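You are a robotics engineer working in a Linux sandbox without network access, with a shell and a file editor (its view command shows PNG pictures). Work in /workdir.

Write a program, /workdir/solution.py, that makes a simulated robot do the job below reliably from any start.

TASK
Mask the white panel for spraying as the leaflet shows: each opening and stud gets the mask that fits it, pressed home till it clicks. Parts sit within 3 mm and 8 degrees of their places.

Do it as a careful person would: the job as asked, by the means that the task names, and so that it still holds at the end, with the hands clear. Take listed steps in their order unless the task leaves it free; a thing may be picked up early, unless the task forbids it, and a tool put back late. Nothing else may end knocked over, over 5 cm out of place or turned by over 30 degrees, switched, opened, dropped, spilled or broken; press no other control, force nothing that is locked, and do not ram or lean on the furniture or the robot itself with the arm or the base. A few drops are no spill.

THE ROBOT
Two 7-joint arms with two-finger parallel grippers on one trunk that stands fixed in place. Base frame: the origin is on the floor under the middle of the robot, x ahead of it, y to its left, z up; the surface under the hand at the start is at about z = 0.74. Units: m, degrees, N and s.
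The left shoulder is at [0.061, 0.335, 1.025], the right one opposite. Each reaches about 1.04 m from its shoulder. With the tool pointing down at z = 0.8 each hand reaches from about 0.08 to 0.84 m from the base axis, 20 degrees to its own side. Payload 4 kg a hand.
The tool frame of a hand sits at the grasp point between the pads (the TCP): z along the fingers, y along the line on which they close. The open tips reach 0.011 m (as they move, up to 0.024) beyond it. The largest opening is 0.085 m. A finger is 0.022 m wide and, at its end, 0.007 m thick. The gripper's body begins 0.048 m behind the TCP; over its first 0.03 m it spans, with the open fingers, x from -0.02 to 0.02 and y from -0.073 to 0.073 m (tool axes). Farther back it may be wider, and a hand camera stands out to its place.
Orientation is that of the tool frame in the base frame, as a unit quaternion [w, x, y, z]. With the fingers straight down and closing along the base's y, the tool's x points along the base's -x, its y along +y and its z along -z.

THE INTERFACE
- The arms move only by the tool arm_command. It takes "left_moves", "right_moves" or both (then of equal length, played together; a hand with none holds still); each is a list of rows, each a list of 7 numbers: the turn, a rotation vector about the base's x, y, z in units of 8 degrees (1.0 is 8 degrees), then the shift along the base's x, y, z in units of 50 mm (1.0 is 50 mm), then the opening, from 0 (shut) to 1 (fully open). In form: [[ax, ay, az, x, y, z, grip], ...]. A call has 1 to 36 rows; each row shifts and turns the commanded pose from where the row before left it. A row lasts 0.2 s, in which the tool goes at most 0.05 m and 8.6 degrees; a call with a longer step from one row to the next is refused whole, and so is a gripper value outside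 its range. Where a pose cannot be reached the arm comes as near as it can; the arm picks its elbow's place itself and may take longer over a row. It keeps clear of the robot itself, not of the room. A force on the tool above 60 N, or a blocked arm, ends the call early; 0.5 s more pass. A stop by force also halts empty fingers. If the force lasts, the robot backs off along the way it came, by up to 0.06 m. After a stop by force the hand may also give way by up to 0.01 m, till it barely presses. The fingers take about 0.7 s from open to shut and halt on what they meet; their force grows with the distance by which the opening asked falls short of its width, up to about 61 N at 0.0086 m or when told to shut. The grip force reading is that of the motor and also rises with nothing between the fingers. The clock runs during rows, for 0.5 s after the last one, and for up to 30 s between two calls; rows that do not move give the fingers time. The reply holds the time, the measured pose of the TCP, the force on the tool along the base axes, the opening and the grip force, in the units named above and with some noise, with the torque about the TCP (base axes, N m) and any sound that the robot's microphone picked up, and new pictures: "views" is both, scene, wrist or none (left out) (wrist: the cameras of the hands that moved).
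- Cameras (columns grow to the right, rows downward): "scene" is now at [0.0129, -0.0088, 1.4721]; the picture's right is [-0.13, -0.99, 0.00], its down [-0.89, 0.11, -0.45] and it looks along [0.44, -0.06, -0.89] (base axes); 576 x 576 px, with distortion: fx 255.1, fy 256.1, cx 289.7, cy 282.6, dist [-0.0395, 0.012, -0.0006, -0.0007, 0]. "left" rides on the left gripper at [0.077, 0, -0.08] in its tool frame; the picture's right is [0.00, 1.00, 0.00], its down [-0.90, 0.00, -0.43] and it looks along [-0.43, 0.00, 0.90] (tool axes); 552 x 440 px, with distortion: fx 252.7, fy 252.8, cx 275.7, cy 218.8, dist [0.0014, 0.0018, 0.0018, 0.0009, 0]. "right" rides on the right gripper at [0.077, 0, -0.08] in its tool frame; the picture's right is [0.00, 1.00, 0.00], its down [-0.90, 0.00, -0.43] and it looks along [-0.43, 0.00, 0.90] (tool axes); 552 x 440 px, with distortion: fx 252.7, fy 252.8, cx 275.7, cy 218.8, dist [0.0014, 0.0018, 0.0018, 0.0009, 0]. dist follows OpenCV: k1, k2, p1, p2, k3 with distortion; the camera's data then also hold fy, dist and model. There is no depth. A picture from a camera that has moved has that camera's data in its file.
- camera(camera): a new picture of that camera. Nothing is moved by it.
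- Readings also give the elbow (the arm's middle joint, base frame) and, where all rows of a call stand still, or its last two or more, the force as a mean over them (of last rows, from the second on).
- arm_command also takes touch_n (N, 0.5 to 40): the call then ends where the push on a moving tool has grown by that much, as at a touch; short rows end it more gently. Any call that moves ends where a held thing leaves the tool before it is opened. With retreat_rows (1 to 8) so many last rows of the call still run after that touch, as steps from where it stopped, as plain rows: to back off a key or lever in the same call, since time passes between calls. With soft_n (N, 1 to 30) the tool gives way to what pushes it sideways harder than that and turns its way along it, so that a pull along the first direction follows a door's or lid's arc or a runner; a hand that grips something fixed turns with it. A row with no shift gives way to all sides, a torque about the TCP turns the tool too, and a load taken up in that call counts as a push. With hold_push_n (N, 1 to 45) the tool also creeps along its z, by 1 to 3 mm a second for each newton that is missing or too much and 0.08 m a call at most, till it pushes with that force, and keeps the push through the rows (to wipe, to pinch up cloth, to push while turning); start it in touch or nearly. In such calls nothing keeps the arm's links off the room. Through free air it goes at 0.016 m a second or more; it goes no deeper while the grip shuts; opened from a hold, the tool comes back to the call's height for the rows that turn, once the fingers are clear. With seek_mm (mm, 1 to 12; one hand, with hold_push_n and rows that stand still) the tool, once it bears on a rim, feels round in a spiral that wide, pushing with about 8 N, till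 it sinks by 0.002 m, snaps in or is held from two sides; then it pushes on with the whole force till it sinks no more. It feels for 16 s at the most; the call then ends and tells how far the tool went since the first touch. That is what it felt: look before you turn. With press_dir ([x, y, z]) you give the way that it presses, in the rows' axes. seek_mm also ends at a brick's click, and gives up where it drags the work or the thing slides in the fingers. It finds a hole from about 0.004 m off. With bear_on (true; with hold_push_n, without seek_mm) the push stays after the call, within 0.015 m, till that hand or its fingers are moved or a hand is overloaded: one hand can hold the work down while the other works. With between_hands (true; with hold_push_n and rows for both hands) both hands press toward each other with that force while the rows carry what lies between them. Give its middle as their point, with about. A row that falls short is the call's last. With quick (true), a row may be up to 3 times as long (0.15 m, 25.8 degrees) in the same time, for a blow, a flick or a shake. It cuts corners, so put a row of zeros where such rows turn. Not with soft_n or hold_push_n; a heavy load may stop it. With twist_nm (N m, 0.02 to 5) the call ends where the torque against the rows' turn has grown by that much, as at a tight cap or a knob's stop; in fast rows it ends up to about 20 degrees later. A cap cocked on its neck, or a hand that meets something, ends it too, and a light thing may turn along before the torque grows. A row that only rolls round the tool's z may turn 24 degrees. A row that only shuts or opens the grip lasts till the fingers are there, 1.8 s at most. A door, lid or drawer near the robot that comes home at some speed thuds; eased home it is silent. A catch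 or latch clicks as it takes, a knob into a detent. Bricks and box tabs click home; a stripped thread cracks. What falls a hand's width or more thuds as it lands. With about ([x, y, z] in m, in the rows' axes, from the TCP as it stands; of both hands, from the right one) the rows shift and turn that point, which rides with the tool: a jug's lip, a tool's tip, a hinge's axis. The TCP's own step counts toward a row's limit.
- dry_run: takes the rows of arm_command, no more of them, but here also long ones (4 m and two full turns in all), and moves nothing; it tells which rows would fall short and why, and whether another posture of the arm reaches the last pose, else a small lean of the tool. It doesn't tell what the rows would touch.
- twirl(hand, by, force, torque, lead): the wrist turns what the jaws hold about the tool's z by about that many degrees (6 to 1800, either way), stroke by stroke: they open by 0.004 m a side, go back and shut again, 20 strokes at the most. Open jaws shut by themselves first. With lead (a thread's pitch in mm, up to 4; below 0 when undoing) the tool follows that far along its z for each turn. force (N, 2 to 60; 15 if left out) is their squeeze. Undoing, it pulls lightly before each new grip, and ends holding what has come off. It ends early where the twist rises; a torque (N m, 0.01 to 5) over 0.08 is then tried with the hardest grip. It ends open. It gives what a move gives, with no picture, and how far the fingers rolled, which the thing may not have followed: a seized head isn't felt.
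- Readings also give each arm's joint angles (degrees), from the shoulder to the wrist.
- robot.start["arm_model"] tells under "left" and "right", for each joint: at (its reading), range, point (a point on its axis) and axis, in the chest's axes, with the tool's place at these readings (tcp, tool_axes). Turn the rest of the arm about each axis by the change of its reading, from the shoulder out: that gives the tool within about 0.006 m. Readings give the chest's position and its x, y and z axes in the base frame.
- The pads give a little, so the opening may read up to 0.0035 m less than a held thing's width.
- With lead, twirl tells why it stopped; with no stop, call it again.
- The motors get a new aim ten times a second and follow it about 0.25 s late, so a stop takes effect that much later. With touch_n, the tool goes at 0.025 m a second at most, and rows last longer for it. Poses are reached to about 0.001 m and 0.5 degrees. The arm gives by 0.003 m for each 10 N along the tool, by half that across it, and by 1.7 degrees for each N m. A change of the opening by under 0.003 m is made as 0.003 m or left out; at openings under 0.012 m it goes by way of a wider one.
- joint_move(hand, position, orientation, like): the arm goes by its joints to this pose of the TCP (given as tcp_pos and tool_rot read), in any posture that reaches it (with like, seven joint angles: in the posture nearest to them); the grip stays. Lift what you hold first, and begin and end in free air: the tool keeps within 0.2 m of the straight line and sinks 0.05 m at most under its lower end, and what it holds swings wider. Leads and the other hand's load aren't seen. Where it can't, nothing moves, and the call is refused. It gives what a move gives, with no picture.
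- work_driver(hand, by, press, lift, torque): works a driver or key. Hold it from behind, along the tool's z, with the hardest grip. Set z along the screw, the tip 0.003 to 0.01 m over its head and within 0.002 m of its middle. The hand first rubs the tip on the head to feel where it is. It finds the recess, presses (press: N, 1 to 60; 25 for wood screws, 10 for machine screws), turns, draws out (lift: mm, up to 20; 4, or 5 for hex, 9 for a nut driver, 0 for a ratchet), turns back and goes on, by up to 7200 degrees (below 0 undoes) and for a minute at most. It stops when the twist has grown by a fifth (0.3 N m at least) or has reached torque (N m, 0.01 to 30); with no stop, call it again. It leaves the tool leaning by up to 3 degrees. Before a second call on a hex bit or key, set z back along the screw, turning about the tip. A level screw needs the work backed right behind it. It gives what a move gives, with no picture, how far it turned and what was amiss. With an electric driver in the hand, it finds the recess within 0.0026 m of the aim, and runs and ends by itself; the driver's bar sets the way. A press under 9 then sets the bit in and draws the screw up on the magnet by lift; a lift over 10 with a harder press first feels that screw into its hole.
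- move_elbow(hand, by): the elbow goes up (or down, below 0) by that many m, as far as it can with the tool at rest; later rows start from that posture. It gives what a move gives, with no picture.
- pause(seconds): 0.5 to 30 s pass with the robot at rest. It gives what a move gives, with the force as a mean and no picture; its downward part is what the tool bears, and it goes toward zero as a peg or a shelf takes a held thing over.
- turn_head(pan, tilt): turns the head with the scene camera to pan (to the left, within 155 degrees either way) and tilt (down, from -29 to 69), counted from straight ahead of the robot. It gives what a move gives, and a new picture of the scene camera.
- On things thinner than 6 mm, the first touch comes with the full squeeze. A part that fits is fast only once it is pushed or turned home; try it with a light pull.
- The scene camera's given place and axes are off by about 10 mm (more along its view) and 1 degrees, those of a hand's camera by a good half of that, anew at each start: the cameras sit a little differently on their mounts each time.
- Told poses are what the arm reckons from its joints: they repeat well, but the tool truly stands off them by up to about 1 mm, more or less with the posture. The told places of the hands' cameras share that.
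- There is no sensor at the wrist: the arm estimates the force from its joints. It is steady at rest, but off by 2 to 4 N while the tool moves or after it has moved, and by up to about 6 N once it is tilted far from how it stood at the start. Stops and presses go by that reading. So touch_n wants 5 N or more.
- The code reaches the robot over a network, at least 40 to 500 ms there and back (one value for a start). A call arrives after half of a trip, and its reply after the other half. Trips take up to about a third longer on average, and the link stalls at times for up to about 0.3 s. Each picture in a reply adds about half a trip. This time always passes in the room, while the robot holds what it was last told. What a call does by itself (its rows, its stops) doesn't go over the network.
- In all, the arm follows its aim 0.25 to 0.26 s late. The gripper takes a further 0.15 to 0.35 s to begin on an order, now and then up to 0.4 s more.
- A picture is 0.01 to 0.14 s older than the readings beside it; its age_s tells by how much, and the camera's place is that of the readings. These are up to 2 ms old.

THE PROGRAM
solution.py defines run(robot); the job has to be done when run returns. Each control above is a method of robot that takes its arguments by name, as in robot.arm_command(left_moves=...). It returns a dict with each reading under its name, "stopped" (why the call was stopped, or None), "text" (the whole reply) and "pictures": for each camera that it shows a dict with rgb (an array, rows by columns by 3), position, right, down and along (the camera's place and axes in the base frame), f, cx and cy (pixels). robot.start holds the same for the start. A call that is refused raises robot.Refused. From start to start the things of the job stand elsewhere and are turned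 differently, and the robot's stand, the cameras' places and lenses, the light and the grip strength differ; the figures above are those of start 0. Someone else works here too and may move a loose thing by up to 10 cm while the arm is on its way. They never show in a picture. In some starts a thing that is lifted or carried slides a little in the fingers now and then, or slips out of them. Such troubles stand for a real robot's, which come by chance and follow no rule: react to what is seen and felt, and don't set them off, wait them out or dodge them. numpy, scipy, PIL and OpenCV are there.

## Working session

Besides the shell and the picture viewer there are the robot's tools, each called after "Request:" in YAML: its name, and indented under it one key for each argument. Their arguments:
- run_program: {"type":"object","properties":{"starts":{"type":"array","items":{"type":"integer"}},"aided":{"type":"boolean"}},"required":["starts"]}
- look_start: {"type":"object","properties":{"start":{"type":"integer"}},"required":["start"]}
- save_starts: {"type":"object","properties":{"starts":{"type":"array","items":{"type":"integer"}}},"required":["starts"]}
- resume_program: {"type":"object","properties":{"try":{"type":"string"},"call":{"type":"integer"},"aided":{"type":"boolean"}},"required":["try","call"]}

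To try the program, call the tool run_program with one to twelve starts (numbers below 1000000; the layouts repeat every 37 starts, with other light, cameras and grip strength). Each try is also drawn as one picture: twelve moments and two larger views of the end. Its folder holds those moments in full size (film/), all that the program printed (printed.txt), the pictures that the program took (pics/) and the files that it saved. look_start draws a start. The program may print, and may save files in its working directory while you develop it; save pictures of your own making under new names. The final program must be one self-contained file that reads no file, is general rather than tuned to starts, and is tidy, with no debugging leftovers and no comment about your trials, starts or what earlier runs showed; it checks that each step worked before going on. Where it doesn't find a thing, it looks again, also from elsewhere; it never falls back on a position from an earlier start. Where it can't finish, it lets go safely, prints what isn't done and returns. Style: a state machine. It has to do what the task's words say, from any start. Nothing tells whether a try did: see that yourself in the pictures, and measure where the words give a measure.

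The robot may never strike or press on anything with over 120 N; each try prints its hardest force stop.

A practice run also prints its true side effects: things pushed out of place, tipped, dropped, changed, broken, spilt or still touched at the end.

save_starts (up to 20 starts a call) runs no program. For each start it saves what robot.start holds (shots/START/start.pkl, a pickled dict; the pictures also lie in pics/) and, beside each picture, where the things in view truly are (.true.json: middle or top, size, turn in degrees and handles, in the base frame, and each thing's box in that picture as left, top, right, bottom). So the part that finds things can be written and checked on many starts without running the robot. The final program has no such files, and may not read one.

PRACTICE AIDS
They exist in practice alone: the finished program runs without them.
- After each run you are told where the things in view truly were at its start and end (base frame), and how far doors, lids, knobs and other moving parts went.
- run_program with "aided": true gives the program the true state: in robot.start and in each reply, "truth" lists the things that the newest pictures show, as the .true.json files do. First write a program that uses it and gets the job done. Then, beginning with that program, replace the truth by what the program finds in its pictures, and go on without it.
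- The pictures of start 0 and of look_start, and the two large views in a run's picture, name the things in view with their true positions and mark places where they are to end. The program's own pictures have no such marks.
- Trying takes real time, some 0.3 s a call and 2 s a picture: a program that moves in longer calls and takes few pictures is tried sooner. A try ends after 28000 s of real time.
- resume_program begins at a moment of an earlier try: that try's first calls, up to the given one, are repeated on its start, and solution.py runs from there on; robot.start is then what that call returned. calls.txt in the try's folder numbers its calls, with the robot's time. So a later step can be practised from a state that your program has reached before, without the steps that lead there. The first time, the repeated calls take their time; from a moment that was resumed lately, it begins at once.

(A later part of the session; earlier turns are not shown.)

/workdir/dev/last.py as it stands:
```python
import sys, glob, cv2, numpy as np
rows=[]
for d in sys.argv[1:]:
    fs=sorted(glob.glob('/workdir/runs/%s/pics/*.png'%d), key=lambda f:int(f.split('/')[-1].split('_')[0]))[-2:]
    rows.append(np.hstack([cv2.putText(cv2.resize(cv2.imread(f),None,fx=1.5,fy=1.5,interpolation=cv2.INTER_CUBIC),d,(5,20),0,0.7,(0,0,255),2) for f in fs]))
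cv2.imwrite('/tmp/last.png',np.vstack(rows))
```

Request:
run_program:
  starts: [515,516,517,535,548,555,556,557,558,559,560,561]
  aided: false

```text
start 515: the program ran to its end; ended at 1052 s after 570 calls; force stops 0; side effects: none; picture: runs/068_start515/film.png
truly, at the start (base frame, m): window mask middle [0.62, 0.175, 0.762], turned -90.0 degrees; slot mask middle [0.385, 0.253, 0.748], turned 147.0 degrees; slot mask middle [0.593, 0.105, 0.748], turned -97.0 degrees; large masking plug middle [0.423, -0.158, 0.757], turned -131.0 degrees; medium masking plug middle [0.607, -0.198, 0.749], turned 142.0 degrees; medium masking plug middle [0.555, -0.415, 0.749], turned 175.0 degrees; masking cap middle [0.642, -0.348, 0.746], turned -89.0 degrees; masking cap middle [0.514, -0.253, 0.76], turned -36.0 degrees; masking cap middle [0.451, -0.096, 0.746], turned 148.0 degrees; small masking plug middle [0.483, -0.042, 0.747], turned 144.0 degrees; small masking plug middle [0.403, 0.19, 0.747], turned 159.0 degrees; small masking plug middle [0.628, 0.28, 0.747], turned -4.0 degrees; small masking plug middle [0.573, 0.278, 0.747], turned 19.0 degrees; sample cover middle [0.485, 0.41, 0.755], turned 0.0 degrees; leaflet middle [0.769, -0.069, 0.873], turned -91.0 degrees
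truly, at the end (base frame, m): window mask middle [0.611, -0.02, 0.79], turned -90.0 degrees; slot mask middle [0.575, 0.032, 0.79], turned -91.0 degrees; slot mask middle [0.575, -0.132, 0.79], turned -90.0 degrees; large masking plug middle [0.611, -0.094, 0.79], turned -87.0 degrees; medium masking plug middle [0.539, 0.002, 0.79], turned -117.0 degrees; medium masking plug middle [0.545, -0.038, 0.79], turned -132.0 degrees; masking cap middle [0.529, -0.108, 0.794], turned -171.0 degrees; masking cap middle [0.567, -0.088, 0.794], turned -152.0 degrees; masking cap middle [0.529, -0.074, 0.794], turned 17.0 degrees; small masking plug middle [0.527, -0.144, 0.79], turned -90.0 degrees; small masking plug middle [0.623, 0.044, 0.79], turned 150.0 degrees; small masking plug middle [0.527, 0.044, 0.79], turned -15.0 degrees; small masking plug middle [0.623, -0.144, 0.79], turned 153.0 degrees; sample cover middle [0.485, 0.41, 0.755], turned 0.0 degrees; retaining ring middle [0.49, -0.46, 0.748], turned 90.0 degrees; brown mailer right inner wall middle [0.365, 0.493, 0.741], turned to 0.0 degrees (shut 90.0, open 0.0)
truly, parts that move: brown mailer right inner wall turns from 90 (shut) to 0 (open) degrees: 0 at the start, 0 to 0 on the way, 0 at the end; brown mailer right wall top turns from 90 (shut) to 0 (open) degrees: 0 at the start, 0 to 0 on the way, 0 at the end
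pick: the fingers met something on their way in
pick: the fingers missed the medium plug

start 516: the program ran to its end; ended at 1121 s after 504 calls; force stops 0; side effects: none; picture: runs/068_start516/film.png
truly, at the start (base frame, m): window mask middle [0.765, 0.257, 0.755], turned 115.0 degrees; slot mask middle [0.506, -0.171, 0.748], turned -172.0 degrees; slot mask middle [0.469, 0.196, 0.748], turned 108.0 degrees; large masking plug middle [0.516, -0.039, 0.757], turned 67.0 degrees; medium masking plug middle [0.762, -0.345, 0.749], turned 79.0 degrees; medium masking plug middle [0.582, -0.34, 0.749], turned 166.0 degrees; masking cap middle [0.527, -0.375, 0.746], turned 146.0 degrees; masking cap middle [0.457, -0.348, 0.746], turned -54.0 degrees; masking cap middle [0.752, -0.307, 0.746], turned -50.0 degrees; small masking plug middle [0.62, 0.247, 0.747], turned 52.0 degrees; small masking plug middle [0.572, 0.101, 0.747], turned -61.0 degrees; small masking plug middle [0.509, 0.037, 0.747], turned -122.0 degrees; small masking plug middle [0.453, 0.025, 0.747], turned 152.0 degrees; sample cover middle [0.535, 0.41, 0.755], turned 0.0 degrees; retaining ring middle [0.54, -0.46, 0.748], turned 90.0 degrees; leaflet middle [0.834, -0.05, 0.873], turned -90.0 degrees
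truly, at the end (base frame, m): window mask middle [0.661, -0.02, 0.79], turned 90.0 degrees; slot mask middle [0.625, -0.132, 0.79], turned 91.0 degrees; slot mask middle [0.625, 0.032, 0.79], turned -90.0 degrees; large masking plug middle [0.661, -0.094, 0.79], turned -110.0 degrees; medium masking plug middle [0.595, -0.038, 0.79], turned -60.0 degrees; medium masking plug middle [0.589, 0.002, 0.79], turned 4.0 degrees; masking cap middle [0.579, -0.074, 0.794], turned -130.0 degrees; masking cap middle [0.579, -0.108, 0.794], turned -141.0 degrees; masking cap middle [0.617, -0.088, 0.794], turned 169.0 degrees; small masking plug middle [0.673, -0.144, 0.79], turned 123.0 degrees; small masking plug middle [0.577, -0.144, 0.79], turned 163.0 degrees; small masking plug middle [0.673, 0.044, 0.79], turned 42.0 degrees; small masking plug middle [0.577, 0.044, 0.79], turned -127.0 degrees; brown mailer right inner wall middle [0.415, 0.493, 0.741], turned to 0.0 degrees (shut 90.0, open 0.0); sample cover middle [0.535, 0.41, 0.755], turned 0.0 degrees; brown mailer right wall top middle [0.415, 0.525, 0.741], turned to 0.0 degrees (shut 90.0, open 0.0)
truly, parts that move: brown mailer right inner wall turns from 90 (shut) to 0 (open) degrees: 0 at the start, 0 to 0 on the way, 0 at the end; brown mailer right wall top turns from 90 (shut) to 0 (open) degrees: 0 at the start, 0 to 0 on the way, 0 at the end
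seat: the cap doesn't show between the fingers

start 517: the program ran to its end; ended at 1027 s after 558 calls; force stops 0; side effects: none; picture: runs/068_start517/film.png
truly, at the start (base frame, m): window mask middle [0.385, 0.339, 0.755], turned -176.0 degrees; slot mask middle [0.428, 0.242, 0.748], turned 118.0 degrees; slot mask middle [0.479, 0.236, 0.748], turned 101.0 degrees; large masking plug middle [0.592, 0.0, 0.757], turned 36.0 degrees; medium masking plug middle [0.392, -0.023, 0.749], turned 23.0 degrees; medium masking plug middle [0.444, -0.177, 0.749], turned 139.0 degrees; masking cap middle [0.558, -0.17, 0.746], turned 147.0 degrees; masking cap middle [0.39, 0.183, 0.746], turned -157.0 degrees; masking cap middle [0.413, 0.088, 0.746], turned 11.0 degrees; small masking plug middle [0.492, 0.127, 0.747], turned -87.0 degrees; small masking plug middle [0.459, 0.162, 0.747], turned -104.0 degrees; small masking plug middle [0.687, 0.445, 0.747], turned -7.0 degrees; small masking plug middle [0.666, 0.255, 0.747], turned -118.0 degrees; sample cover middle [0.485, 0.61, 0.755], turned 0.0 degrees; retaining ring middle [0.49, -0.26, 0.748], turned 90.0 degrees; clogged nozzle middle [0.6, -0.287, 0.762], turned 90.0 degrees
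truly, at the end (base frame, m): window mask middle [0.611, 0.18, 0.79], turned 90.0 degrees; slot mask middle [0.575, 0.232, 0.79], turned 90.0 degrees; slot mask middle [0.575, 0.068, 0.79], turned -90.0 degrees; large masking plug middle [0.611, 0.106, 0.79], turned -42.0 degrees; medium masking plug middle [0.539, 0.202, 0.79], turned 30.0 degrees; medium masking plug middle [0.545, 0.162, 0.79], turned 15.0 degrees; masking cap middle [0.529, 0.126, 0.794], turned -138.0 degrees; masking cap middle [0.529, 0.092, 0.794], turned -142.0 degrees; masking cap middle [0.567, 0.112, 0.794], turned 135.0 degrees; small masking plug middle [0.623, 0.244, 0.79], turned -164.0 degrees; small masking plug middle [0.623, 0.056, 0.79], turned -32.0 degrees; small masking plug middle [0.527, 0.056, 0.79], turned -36.0 degrees; small masking plug middle [0.527, 0.244, 0.79], turned 133.0 degrees; air cap middle [0.49, -0.34, 0.758], turned -90.0 degrees; retaining ring middle [0.49, -0.26, 0.748], turned 90.0 degrees; new nozzle middle [0.6, -0.333, 0.762], turned 90.0 degrees
truly, parts that move: brown mailer right inner wall turns from 90 (shut) to 0 (open) degrees: 0 at the start, 0 to 0 on the way, 0 at the end; brown mailer right wall top turns from 90 (shut) to 0 (open) degrees: 0 at the start, 0 to 0 on the way, 0 at the end; brown mailer right back ear turns from 90 (shut) to 0 (open) degrees: 0 at the start, 0 to 0 on the way, 0 at the end
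pick: the fingers missed the cap
hand over: the cap doesn't show between the fingers
pick: the small plug is not where it was

start 535: the program ran to its end; ended at 1060 s after 474 calls; force stops 0; side effects: none; picture: runs/068_start535/film.png
truly, at the start (base frame, m): window mask middle [0.501, 0.425, 0.755], turned -27.0 degrees; slot mask middle [0.392, 0.404, 0.748], turned -135.0 degrees; slot mask middle [0.609, 0.251, 0.748], turned 172.0 degrees; large masking plug middle [0.454, -0.05, 0.757], turned 85.0 degrees; medium masking plug middle [0.441, -0.223, 0.749], turned 74.0 degrees; medium masking plug middle [0.52, -0.047, 0.749], turned -136.0 degrees; masking cap middle [0.4, -0.081, 0.746], turned 44.0 degrees; masking cap middle [0.48, 0.005, 0.746], turned -94.0 degrees; masking cap middle [0.43, -0.1, 0.746], turned -116.0 degrees; small masking plug middle [0.398, 0.144, 0.747], turned -82.0 degrees; small masking plug middle [0.416, 0.336, 0.747], turned -71.0 degrees; small masking plug middle [0.449, 0.087, 0.747], turned 98.0 degrees; small masking plug middle [0.397, 0.273, 0.747], turned -95.0 degrees; sample cover middle [0.485, 0.56, 0.755], turned 0.0 degrees; retaining ring middle [0.49, -0.31, 0.748], turned 90.0 degrees; brown mailer right inner wall middle [0.365, 0.643, 0.741], turned to 0.0 degrees (shut 90.0, open 0.0)
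truly, at the end (base frame, m): window mask middle [0.611, 0.13, 0.79], turned -90.0 degrees; slot mask middle [0.575, 0.018, 0.79], turned -90.0 degrees; slot mask middle [0.575, 0.182, 0.79], turned -90.0 degrees; large masking plug middle [0.611, 0.056, 0.79], turned -2.0 degrees; medium masking plug middle [0.545, 0.112, 0.79], turned 31.0 degrees; medium masking plug middle [0.539, 0.152, 0.79], turned 65.0 degrees; masking cap middle [0.567, 0.062, 0.794], turned 21.0 degrees; masking cap middle [0.529, 0.042, 0.794], turned 129.0 degrees; masking cap middle [0.529, 0.076, 0.794], turned 127.0 degrees; small masking plug middle [0.527, 0.194, 0.79], turned -13.0 degrees; small masking plug middle [0.623, 0.006, 0.79], turned 144.0 degrees; small masking plug middle [0.623, 0.194, 0.79], turned 17.0 degrees; air cap middle [0.49, -0.39, 0.758], turned -90.0 degrees; retaining ring middle [0.49, -0.31, 0.748], turned 90.0 degrees; sample cover middle [0.485, 0.56, 0.755], turned 0.0 degrees; new nozzle middle [0.6, -0.383, 0.762], turned 90.0 degrees
truly, parts that move: brown mailer right inner wall turns from 90 (shut) to 0 (open) degrees: 0 at the start, 0 to 0 on the way, 0 at the end; brown mailer right wall top turns from 90 (shut) to 0 (open) degrees: 0 at the start, 0 to 0 on the way, 0 at the end

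start 548: the program ran to its end; ended at 1157 s after 621 calls; force stops 0; side effects: none; picture: runs/068_start548/film.png
truly, at the start (base frame, m): window mask middle [0.707, 0.224, 0.755], turned 91.0 degrees; slot mask middle [0.387, 0.291, 0.748], turned 89.0 degrees; slot mask middle [0.484, -0.078, 0.748], turned 5.0 degrees; large masking plug middle [0.421, -0.112, 0.757], turned 11.0 degrees; medium masking plug middle [0.475, 0.001, 0.749], turned 13.0 degrees; medium masking plug middle [0.66, -0.202, 0.749], turned 90.0 degrees; masking cap middle [0.481, -0.382, 0.746], turned -63.0 degrees; masking cap middle [0.553, -0.192, 0.752], turned -120.0 degrees; masking cap middle [0.403, -0.01, 0.746], turned -30.0 degrees; small masking plug middle [0.429, 0.163, 0.747], turned -157.0 degrees; small masking plug middle [0.661, 0.063, 0.747], turned -103.0 degrees; small masking plug middle [0.615, 0.185, 0.75], turned -11.0 degrees; small masking plug middle [0.486, 0.076, 0.747], turned 143.0 degrees; sample cover middle [0.485, 0.41, 0.755], turned 0.0 degrees; leaflet middle [0.784, -0.05, 0.873], turned -90.0 degrees; retaining ring middle [0.49, -0.46, 0.748], turned 90.0 degrees
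truly, at the end (base frame, m): window mask middle [0.611, -0.02, 0.79], turned 90.0 degrees; slot mask middle [0.575, 0.032, 0.79], turned -90.0 degrees; slot mask middle [0.575, -0.132, 0.79], turned -91.0 degrees; large masking plug middle [0.611, -0.094, 0.79], turned 47.0 degrees; medium masking plug middle [0.545, -0.038, 0.79], turned -152.0 degrees; medium masking plug middle [0.539, 0.002, 0.79], turned -163.0 degrees; masking cap middle [0.529, -0.074, 0.794], turned -160.0 degrees; masking cap middle [0.529, -0.108, 0.794], turned -131.0 degrees; masking cap middle [0.567, -0.088, 0.794], turned -155.0 degrees; small masking plug middle [0.623, 0.044, 0.79], turned 176.0 degrees; small masking plug middle [0.527, -0.144, 0.79], turned -138.0 degrees; small masking plug middle [0.623, -0.144, 0.79], turned -176.0 degrees; small masking plug middle [0.527, 0.044, 0.79], turned -119.0 degrees; sample cover middle [0.485, 0.41, 0.755], turned 0.0 degrees; retaining ring middle [0.49, -0.46, 0.748], turned 90.0 degrees; brown mailer right inner wall middle [0.365, 0.493, 0.741], turned to 0.0 degrees (shut 90.0, open 0.0)
truly, parts that move: brown mailer right inner wall turns from 90 (shut) to 0 (open) degrees: 0 at the start, 0 to 0 on the way, 0 at the end; brown mailer right wall top turns from 90 (shut) to 0 (open) degrees: 0 at the start, 0 to 0 on the way, 0 at the end; brown mailer right outer wall turns from 90 (shut) to 0 (open) degrees: -0 at the start, -0 to -0 on the way, -0 at the end
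pick: the fingers missed the slot mask

start 555: the program ran to its end; ended at 1089 s after 511 calls; force stops 0; side effects: none; picture: runs/068_start555/film.png
truly, at the start (base frame, m): window mask middle [0.461, 0.229, 0.755], turned -7.0 degrees; slot mask middle [0.573, 0.2, 0.748], turned 142.0 degrees; slot mask middle [0.462, -0.034, 0.748], turned 155.0 degrees; large masking plug middle [0.517, -0.2, 0.757], turned -166.0 degrees; medium masking plug middle [0.481, -0.298, 0.749], turned 148.0 degrees; medium masking plug middle [0.455, -0.448, 0.749], turned -46.0 degrees; masking cap middle [0.46, -0.358, 0.746], turned 169.0 degrees; masking cap middle [0.433, -0.228, 0.746], turned -61.0 degrees; masking cap middle [0.624, -0.272, 0.76], turned 42.0 degrees; small masking plug middle [0.461, 0.048, 0.747], turned -74.0 degrees; small masking plug middle [0.687, 0.24, 0.747], turned 166.0 degrees; small masking plug middle [0.498, -0.08, 0.747], turned 177.0 degrees; small masking plug middle [0.441, -0.134, 0.747], turned -179.0 degrees; retaining ring middle [0.54, -0.51, 0.748], turned 90.0 degrees; clogged nozzle middle [0.65, -0.537, 0.762], turned 90.0 degrees; air cap middle [0.54, -0.59, 0.758], turned -90.0 degrees
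truly, at the end (base frame, m): window mask middle [0.661, -0.07, 0.79], turned 90.0 degrees; slot mask middle [0.625, -0.182, 0.79], turned -90.0 degrees; slot mask middle [0.625, -0.018, 0.79], turned -90.0 degrees; large masking plug middle [0.661, -0.144, 0.79], turned -60.0 degrees; medium masking plug middle [0.595, -0.088, 0.79], turned 162.0 degrees; medium masking plug middle [0.589, -0.048, 0.79], turned -151.0 degrees; masking cap middle [0.579, -0.124, 0.794], turned -128.0 degrees; masking cap middle [0.617, -0.138, 0.794], turned 173.0 degrees; masking cap middle [0.579, -0.158, 0.794], turned 0.0 degrees; small masking plug middle [0.577, -0.006, 0.79], turned -152.0 degrees; small masking plug middle [0.673, -0.194, 0.79], turned 136.0 degrees; small masking plug middle [0.673, -0.006, 0.79], turned -122.0 degrees; small masking plug middle [0.577, -0.194, 0.79], turned 141.0 degrees; brown mailer right inner wall middle [0.415, 0.443, 0.741], turned to 0.0 degrees (shut 90.0, open 0.0); brown mailer right wall top middle [0.415, 0.475, 0.741], turned to 0.0 degrees (shut 90.0, open 0.0); brown mailer right outer wall middle [0.415, 0.508, 0.741], turned to -0.0 degrees (shut 90.0, open 0.0)
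truly, parts that move: brown mailer right inner wall turns from 90 (shut) to 0 (open) degrees: 0 at the start, 0 to 0 on the way, 0 at the end; brown mailer right wall top turns from 90 (shut) to 0 (open) degrees: 0 at the start, 0 to 0 on the way, 0 at the end; brown mailer right outer wall turns from 90 (shut) to 0 (open) degrees: -0 at the start, -0 to -0 on the way, -0 at the end
pick: the fingers missed the slot mask

start 556: the program ran to its end; ended at 1091 s after 578 calls; force stops 0; side effects: none; picture: runs/068_start556/film.png
truly, at the start (base frame, m): window mask middle [0.44, 0.268, 0.755], turned 116.0 degrees; slot mask middle [0.458, 0.144, 0.748], turned 4.0 degrees; slot mask middle [0.605, 0.326, 0.748], turned 130.0 degrees; large masking plug middle [0.705, -0.35, 0.757], turned -23.0 degrees; medium masking plug middle [0.534, -0.127, 0.749], turned -128.0 degrees; medium masking plug middle [0.496, -0.056, 0.749], turned -93.0 degrees; masking cap middle [0.493, -0.291, 0.746], turned -74.0 degrees; masking cap middle [0.529, 0.001, 0.746], turned -156.0 degrees; masking cap middle [0.47, -0.104, 0.746], turned -61.0 degrees; small masking plug middle [0.537, 0.099, 0.747], turned 71.0 degrees; small masking plug middle [0.539, 0.062, 0.747], turned 109.0 degrees; small masking plug middle [0.468, 0.06, 0.747], turned 179.0 degrees; small masking plug middle [0.505, 0.292, 0.747], turned 145.0 degrees; sample cover middle [0.535, 0.46, 0.755], turned 0.0 degrees; retaining ring middle [0.54, -0.41, 0.748], turned 90.0 degrees; leaflet middle [0.82, 0.071, 0.873], turned -93.0 degrees
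truly, at the end (base frame, m): window mask middle [0.661, 0.03, 0.79], turned 90.0 degrees; slot mask middle [0.625, 0.082, 0.79], turned -91.0 degrees; slot mask middle [0.625, -0.082, 0.79], turned -90.0 degrees; large masking plug middle [0.661, -0.044, 0.79], turned 135.0 degrees; medium masking plug middle [0.589, 0.052, 0.79], turned 139.0 degrees; medium masking plug middle [0.595, 0.012, 0.79], turned -136.0 degrees; masking cap middle [0.579, -0.058, 0.794], turned 108.0 degrees; masking cap middle [0.579, -0.024, 0.794], turned 127.0 degrees; masking cap middle [0.617, -0.038, 0.794], turned -133.0 degrees; small masking plug middle [0.673, 0.094, 0.79], turned -138.0 degrees; small masking plug middle [0.577, -0.094, 0.79], turned 114.0 degrees; small masking plug middle [0.673, -0.094, 0.79], turned 161.0 degrees; small masking plug middle [0.577, 0.094, 0.79], turned 152.0 degrees; sample cover middle [0.535, 0.46, 0.755], turned 0.0 degrees; retaining ring middle [0.54, -0.41, 0.748], turned 90.0 degrees; brown mailer right inner wall middle [0.415, 0.543, 0.741], turned to 0.0 degrees (shut 90.0, open 0.0)
truly, parts that move: brown mailer right inner wall turns from 90 (shut) to 0 (open) degrees: 0 at the start, 0 to 0 on the way, 0 at the end; brown mailer right wall top turns from 90 (shut) to 0 (open) degrees: 0 at the start, 0 to 0 on the way, 0 at the end
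pick: the fingers met something on their way in
hand over: the cap doesn't show between the fingers
pick: the fingers missed the small plug

start 557: the program ran to its end; ended at 1041 s after 507 calls; force stops 0; side effects: none; picture: runs/068_start557/film.png
truly, at the start (base frame, m): window mask middle [0.397, 0.103, 0.755], turned 58.0 degrees; slot mask middle [0.611, 0.196, 0.748], turned 74.0 degrees; slot mask middle [0.743, 0.172, 0.748], turned -60.0 degrees; large masking plug middle [0.419, -0.272, 0.757], turned -31.0 degrees; medium masking plug middle [0.479, -0.07, 0.749], turned 41.0 degrees; medium masking plug middle [0.404, -0.36, 0.749], turned -127.0 degrees; masking cap middle [0.423, -0.112, 0.746], turned -151.0 degrees; masking cap middle [0.629, -0.391, 0.746], turned -93.0 degrees; masking cap middle [0.562, -0.285, 0.76], turned -21.0 degrees; small masking plug middle [0.684, 0.215, 0.747], turned 6.0 degrees; small masking plug middle [0.45, -0.157, 0.747], turned -63.0 degrees; small masking plug middle [0.503, 0.197, 0.747], turned -42.0 degrees; small masking plug middle [0.483, 0.025, 0.747], turned 126.0 degrees; leaflet middle [0.79, -0.145, 0.873], turned -90.0 degrees; sample cover middle [0.485, 0.36, 0.755], turned 0.0 degrees; retaining ring middle [0.49, -0.51, 0.748], turned 90.0 degrees
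truly, at the end (base frame, m): window mask middle [0.611, -0.07, 0.79], turned -90.0 degrees; slot mask middle [0.575, -0.182, 0.79], turned -90.0 degrees; slot mask middle [0.575, -0.018, 0.79], turned -90.0 degrees; large masking plug middle [0.611, -0.144, 0.79], turned 148.0 degrees; medium masking plug middle [0.545, -0.088, 0.79], turned -64.0 degrees; medium masking plug middle [0.539, -0.048, 0.79], turned -137.0 degrees; masking cap middle [0.529, -0.158, 0.794], turned -148.0 degrees; masking cap middle [0.567, -0.138, 0.794], turned 178.0 degrees; masking cap middle [0.529, -0.124, 0.794], turned -150.0 degrees; small masking plug middle [0.623, -0.194, 0.79], turned -27.0 degrees; small masking plug middle [0.623, -0.006, 0.79], turned -149.0 degrees; small masking plug middle [0.527, -0.006, 0.79], turned -31.0 degrees; small masking plug middle [0.527, -0.194, 0.79], turned 164.0 degrees; sample cover middle [0.485, 0.36, 0.755], turned 0.0 degrees; brown mailer right inner wall middle [0.365, 0.443, 0.741], turned to 0.0 degrees (shut 90.0, open 0.0); brown mailer right wall top middle [0.365, 0.475, 0.741], turned to 0.0 degrees (shut 90.0, open 0.0)
truly, parts that move: brown mailer right inner wall turns from 90 (shut) to 0 (open) degrees: 0 at the start, 0 to 0 on the way, 0 at the end; brown mailer right lid wing turns from 90 (shut) to 0 (open) degrees: 0 at the start, 0 to 0 on the way, 0 at the end; brown mailer right wall top turns from 90 (shut) to 0 (open) degrees: 0 at the start, 0 to 0 on the way, 0 at the end; brown mailer right outer wall turns from 90 (shut) to 0 (open) degrees: -0 at the start, -0 to -0 on the way, -0 at the end
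seat: stopped in row 24 (left hand): the arm was blocked (arm near the other arm); the commanded pose is now the measured one

start 558: the program ran to its end; ended at 902 s after 475 calls; force stops 0; side effects: none; picture: runs/068_start558/film.png
truly, at the start (base frame, m): window mask middle [0.794, 0.329, 0.755], turned 118.0 degrees; slot mask middle [0.401, 0.363, 0.748], turned -68.0 degrees; slot mask middle [0.571, 0.389, 0.748], turned 29.0 degrees; large masking plug middle [0.621, -0.101, 0.757], turned -6.0 degrees; medium masking plug middle [0.572, -0.292, 0.749], turned -17.0 degrees; medium masking plug middle [0.394, -0.232, 0.749], turned -162.0 degrees; masking cap middle [0.514, -0.28, 0.746], turned -3.0 degrees; masking cap middle [0.634, -0.253, 0.746], turned -178.0 degrees; masking cap middle [0.43, 0.089, 0.746], turned -47.0 degrees; small masking plug middle [0.405, 0.214, 0.747], turned -39.0 degrees; small masking plug middle [0.414, -0.07, 0.747], turned -5.0 degrees; small masking plug middle [0.474, -0.037, 0.747], turned 104.0 degrees; small masking plug middle [0.481, 0.349, 0.747], turned 29.0 degrees; sample cover middle [0.485, 0.51, 0.755], turned 0.0 degrees; leaflet middle [0.781, 0.058, 0.873], turned -91.0 degrees; retaining ring middle [0.49, -0.36, 0.748], turned 90.0 degrees
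truly, at the end (base frame, m): window mask middle [0.611, 0.08, 0.79], turned -90.0 degrees; slot mask middle [0.575, 0.132, 0.79], turned -90.0 degrees; slot mask middle [0.575, -0.032, 0.79], turned -91.0 degrees; large masking plug middle [0.611, 0.006, 0.79], turned 144.0 degrees; medium masking plug middle [0.545, 0.062, 0.79], turned 35.0 degrees; medium masking plug middle [0.539, 0.102, 0.79], turned 130.0 degrees; masking cap middle [0.529, 0.026, 0.794], turned 31.0 degrees; masking cap middle [0.529, -0.008, 0.794], turned 129.0 degrees; masking cap middle [0.567, 0.012, 0.794], turned -21.0 degrees; small masking plug middle [0.623, -0.044, 0.79], turned -41.0 degrees; small masking plug middle [0.623, 0.144, 0.79], turned -151.0 degrees; small masking plug middle [0.527, 0.144, 0.79], turned 136.0 degrees; small masking plug middle [0.527, -0.044, 0.79], turned 136.0 degrees; air cap middle [0.49, -0.44, 0.758], turned -90.0 degrees; retaining ring middle [0.49, -0.36, 0.748], turned 90.0 degrees; sample cover middle [0.485, 0.51, 0.755], turned 0.0 degrees
truly, parts that move: brown mailer right inner wall turns from 90 (shut) to 0 (open) degrees: 0 at the start, 0 to 0 on the way, 0 at the end; brown mailer right wall top turns from 90 (shut) to 0 (open) degrees: 0 at the start, 0 to 0 on the way, 0 at the end

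start 559: the program ran to its end; ended at 1360 s after 647 calls; force stops 0; side effects: none; picture: runs/068_start559/film.png
truly, at the start (base frame, m): window mask middle [0.555, 0.178, 0.755], turned -90.0 degrees; slot mask middle [0.631, -0.026, 0.748], turned -125.0 degrees; slot mask middle [0.732, 0.264, 0.748], turned -24.0 degrees; large masking plug middle [0.735, -0.373, 0.757], turned -75.0 degrees; medium masking plug middle [0.638, -0.355, 0.749], turned -117.0 degrees; medium masking plug middle [0.615, -0.137, 0.749], turned 176.0 degrees; masking cap middle [0.546, -0.328, 0.746], turned 157.0 degrees; masking cap middle [0.82, -0.301, 0.746], turned 84.0 degrees; masking cap middle [0.627, -0.077, 0.746], turned -105.0 degrees; small masking plug middle [0.53, 0.025, 0.747], turned 82.0 degrees; small masking plug middle [0.573, 0.095, 0.747], turned -103.0 degrees; small masking plug middle [0.573, -0.078, 0.747], turned -116.0 degrees; small masking plug middle [0.581, 0.049, 0.747], turned -12.0 degrees; retaining ring middle [0.64, -0.46, 0.748], turned 90.0 degrees
truly, at the end (base frame, m): window mask middle [0.761, -0.02, 0.79], turned 90.0 degrees; slot mask middle [0.725, 0.032, 0.79], turned 90.0 degrees; slot mask middle [0.725, -0.132, 0.79], turned 89.0 degrees; large masking plug middle [0.761, -0.094, 0.79], turned -148.0 degrees; medium masking plug middle [0.695, -0.038, 0.79], turned 23.0 degrees; medium masking plug middle [0.689, 0.002, 0.79], turned 31.0 degrees; masking cap middle [0.679, -0.074, 0.794], turned -4.0 degrees; masking cap middle [0.717, -0.088, 0.794], turned 172.0 degrees; masking cap middle [0.679, -0.108, 0.794], turned 129.0 degrees; small masking plug middle [0.677, -0.144, 0.79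], turned 149.0 degrees; small masking plug middle [0.773, -0.144, 0.79], turned 135.0 degrees; small masking plug middle [0.677, 0.044, 0.79], turned 5.0 degrees; small masking plug middle [0.773, 0.044, 0.79], turned 89.0 degrees; brown mailer right inner wall middle [0.515, 0.494, 0.741], turned to 0.0 degrees (shut 90.0, open 0.0); brown mailer right front ear middle [0.428, 0.564, 0.741], turned to -0.0 degrees (shut 90.0, open 0.0); brown mailer right wall top middle [0.515, 0.525, 0.741], turned to 0.0 degrees (shut 90.0, open 0.0)
truly, parts that move: brown mailer right inner wall turns from 90 (shut) to 0 (open) degrees: 0 at the start, 0 to 0 on the way, 0 at the end; brown mailer right front ear turns from 90 (shut) to 0 (open) degrees: -0 at the start, -0 to -0 on the way, -0 at the end; brown mailer right lid wing turns from 90 (shut) to 0 (open) degrees: 0 at the start, 0 to 0 on the way, 0 at the end; brown mailer right wall top turns from 90 (shut) to 0 (open) degrees: 0 at the start, 0 to 0 on the way, 0 at the end
seat: the slot mask didn't go in
pick: the fingers missed the slot mask
seat: stopped in row 12 (left hand): the held thing left the tool; the commanded pose is now the measured one
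hand over: stopped in row 29 (right hand): the held thing left the tool; the commanded pose is now the measured one
hand over: stopped in row 13 (right hand): the held thing left the tool; the commanded pose is now the measured one

start 560: the program ran to its end; ended at 1282 s after 561 calls; force stops 0; side effects: none; picture: runs/068_start560/film.png
truly, at the start (base frame, m): window mask middle [0.486, 0.332, 0.755], turned 39.0 degrees; slot mask middle [0.403, 0.103, 0.748], turned 110.0 degrees; slot mask middle [0.713, 0.323, 0.748], turned 171.0 degrees; large masking plug middle [0.434, -0.267, 0.757], turned -130.0 degrees; medium masking plug middle [0.481, 0.052, 0.749], turned -57.0 degrees; medium masking plug middle [0.427, -0.102, 0.749], turned 30.0 degrees; masking cap middle [0.612, -0.148, 0.746], turned -81.0 degrees; masking cap middle [0.455, -0.021, 0.746], turned 180.0 degrees; masking cap middle [0.537, -0.158, 0.746], turned 0.0 degrees; small masking plug middle [0.479, 0.111, 0.747], turned 121.0 degrees; small masking plug middle [0.483, -0.031, 0.747], turned 137.0 degrees; small masking plug middle [0.387, 0.197, 0.747], turned -133.0 degrees; small masking plug middle [0.666, 0.207, 0.747], turned 52.0 degrees; retaining ring middle [0.49, -0.41, 0.748], turned 90.0 degrees; leaflet middle [0.784, 0.0, 0.873], turned -90.0 degrees; clogged nozzle middle [0.6, -0.437, 0.762], turned 90.0 degrees
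truly, at the end (base frame, m): window mask middle [0.611, 0.03, 0.79], turned 90.0 degrees; slot mask middle [0.575, -0.082, 0.79], turned -90.0 degrees; slot mask middle [0.575, 0.082, 0.79], turned -91.0 degrees; large masking plug middle [0.611, -0.044, 0.79], turned -146.0 degrees; medium masking plug middle [0.539, 0.052, 0.79], turned -38.0 degrees; medium masking plug middle [0.545, 0.012, 0.79], turned 12.0 degrees; masking cap middle [0.529, -0.024, 0.794], turned 81.0 degrees; masking cap middle [0.567, -0.038, 0.794], turned 100.0 degrees; masking cap middle [0.529, -0.058, 0.794], turned 171.0 degrees; small masking plug middle [0.527, 0.094, 0.79], turned 163.0 degrees; small masking plug middle [0.527, -0.094, 0.79], turned 136.0 degrees; small masking plug middle [0.623, -0.094, 0.79], turned 141.0 degrees; small masking plug middle [0.623, 0.094, 0.79], turned -96.0 degrees; sample cover middle [0.485, 0.46, 0.755], turned 0.0 degrees; retaining ring middle [0.49, -0.41, 0.748], turned 90.0 degrees; air cap middle [0.49, -0.49, 0.758], turned -90.0 degrees
truly, parts that move: brown mailer right inner wall turns from 90 (shut) to 0 (open) degrees: 0 at the start, 0 to 0 on the way, 0 at the end; brown mailer right wall top turns from 90 (shut) to 0 (open) degrees: 0 at the start, 0 to 0 on the way, 0 at the end
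pick: the fingers missed the small plug

start 561: the program ran to its end; ended at 1007 s after 479 calls; force stops 0; side effects: none; picture: runs/068_start561/film.png
truly, at the start (base frame, m): window mask middle [0.728, 0.293, 0.755], turned 89.0 degrees; slot mask middle [0.421, 0.31, 0.748], turned 23.0 degrees; slot mask middle [0.458, -0.071, 0.748], turned 75.0 degrees; large masking plug middle [0.653, -0.156, 0.758], turned -113.0 degrees; medium masking plug middle [0.66, -0.069, 0.749], turned 53.0 degrees; medium masking plug middle [0.528, -0.299, 0.749], turned 11.0 degrees; masking cap middle [0.406, -0.229, 0.746], turned 0.0 degrees; masking cap middle [0.656, -0.292, 0.746], turned -129.0 degrees; masking cap middle [0.447, -0.017, 0.746], turned 171.0 degrees; small masking plug middle [0.443, 0.021, 0.747], turned -65.0 degrees; small masking plug middle [0.492, 0.29, 0.747], turned 163.0 degrees; small masking plug middle [0.394, 0.013, 0.747], turned 47.0 degrees; small masking plug middle [0.379, 0.171, 0.747], turned -76.0 degrees; sample cover middle [0.485, 0.46, 0.755], turned 0.0 degrees; leaflet middle [0.784, 0.0, 0.873], turned -90.0 degrees; retaining ring middle [0.49, -0.41, 0.748], turned 90.0 degrees
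truly, at the end (base frame, m): window mask middle [0.611, 0.03, 0.79], turned 90.0 degrees; slot mask middle [0.575, -0.082, 0.79], turned -91.0 degrees; slot mask middle [0.575, 0.082, 0.79], turned 90.0 degrees; large masking plug middle [0.611, -0.044, 0.79], turned 132.0 degrees; medium masking plug middle [0.539, 0.052, 0.79], turned -138.0 degrees; medium masking plug middle [0.545, 0.012, 0.79], turned 45.0 degrees; masking cap middle [0.567, -0.038, 0.794], turned -163.0 degrees; masking cap middle [0.529, -0.058, 0.794], turned 129.0 degrees; masking cap middle [0.529, -0.024, 0.794], turned 170.0 degrees; small masking plug middle [0.527, 0.094, 0.79], turned -48.0 degrees; small masking plug middle [0.623, 0.094, 0.79], turned -148.0 degrees; small masking plug middle [0.623, -0.094, 0.79], turned 149.0 degrees; small masking plug middle [0.527, -0.094, 0.79], turned -30.0 degrees; sample cover middle [0.485, 0.46, 0.755], turned 0.0 degrees; retaining ring middle [0.49, -0.41, 0.748], turned 90.0 degrees; air cap middle [0.49, -0.49, 0.758], turned -90.0 degrees
truly, parts that move: brown mailer right inner wall turns from 90 (shut) to 0 (open) degrees: 0 at the start, 0 to 0 on the way, 0 at the end; brown mailer right wall top turns from 90 (shut) to 0 (open) degrees: 0 at the start, 0 to 0 on the way, 0 at the end
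```

```bash
cd /workdir && python dev/last.py 068_start535 068_start557 && python -c "
import cv2; im=cv2.imread('/tmp/last.png'); cv2.imwrite('/tmp/last.png', cv2.resize(im,None,fx=0.66,fy=0.66,interpolation=cv2.INTER_AREA))"; cat runs/068_start557/printed.txt; cat runs/068_*/printed.txt | sed 's/row [0-9]*/row N/' | cut -c1-90 | sort | uniq -c; cmp solution.py dev/final_v7.py && cmp solution.py runs/068_start561/solution.py && echo "solution.py is the file that ran"
```

```text
seat: stopped in row 24 (left hand): the arm was blocked (arm near the other arm); the commanded pose is now the measured one
      2 hand over: stopped in row N (right hand): the held thing left the tool; the commanded pose
      2 hand over: the cap doesn't show between the fingers
      2 pick: the fingers met something on their way in
      1 pick: the fingers missed the cap
      1 pick: the fingers missed the medium plug
      3 pick: the fingers missed the slot mask
      2 pick: the fingers missed the small plug
      1 pick: the small plug is not where it was
      1 seat: stopped in row N (left hand): the arm was blocked (arm near the other arm); the comm
      1 seat: stopped in row N (left hand): the held thing left the tool; the commanded pose is no
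      1 seat: the cap doesn't show between the fingers
      1 seat: the slot mask didn't go in
solution.py is the file that ran
```

View /tmp/last.png

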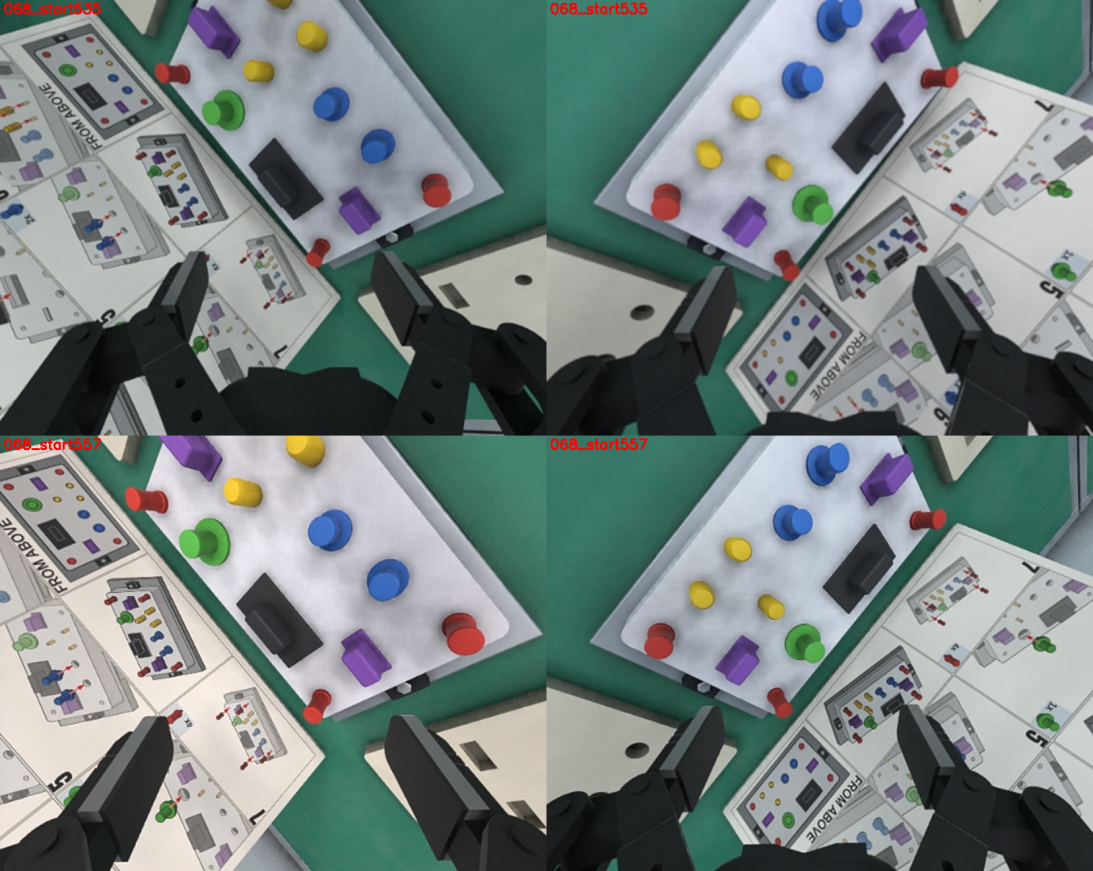

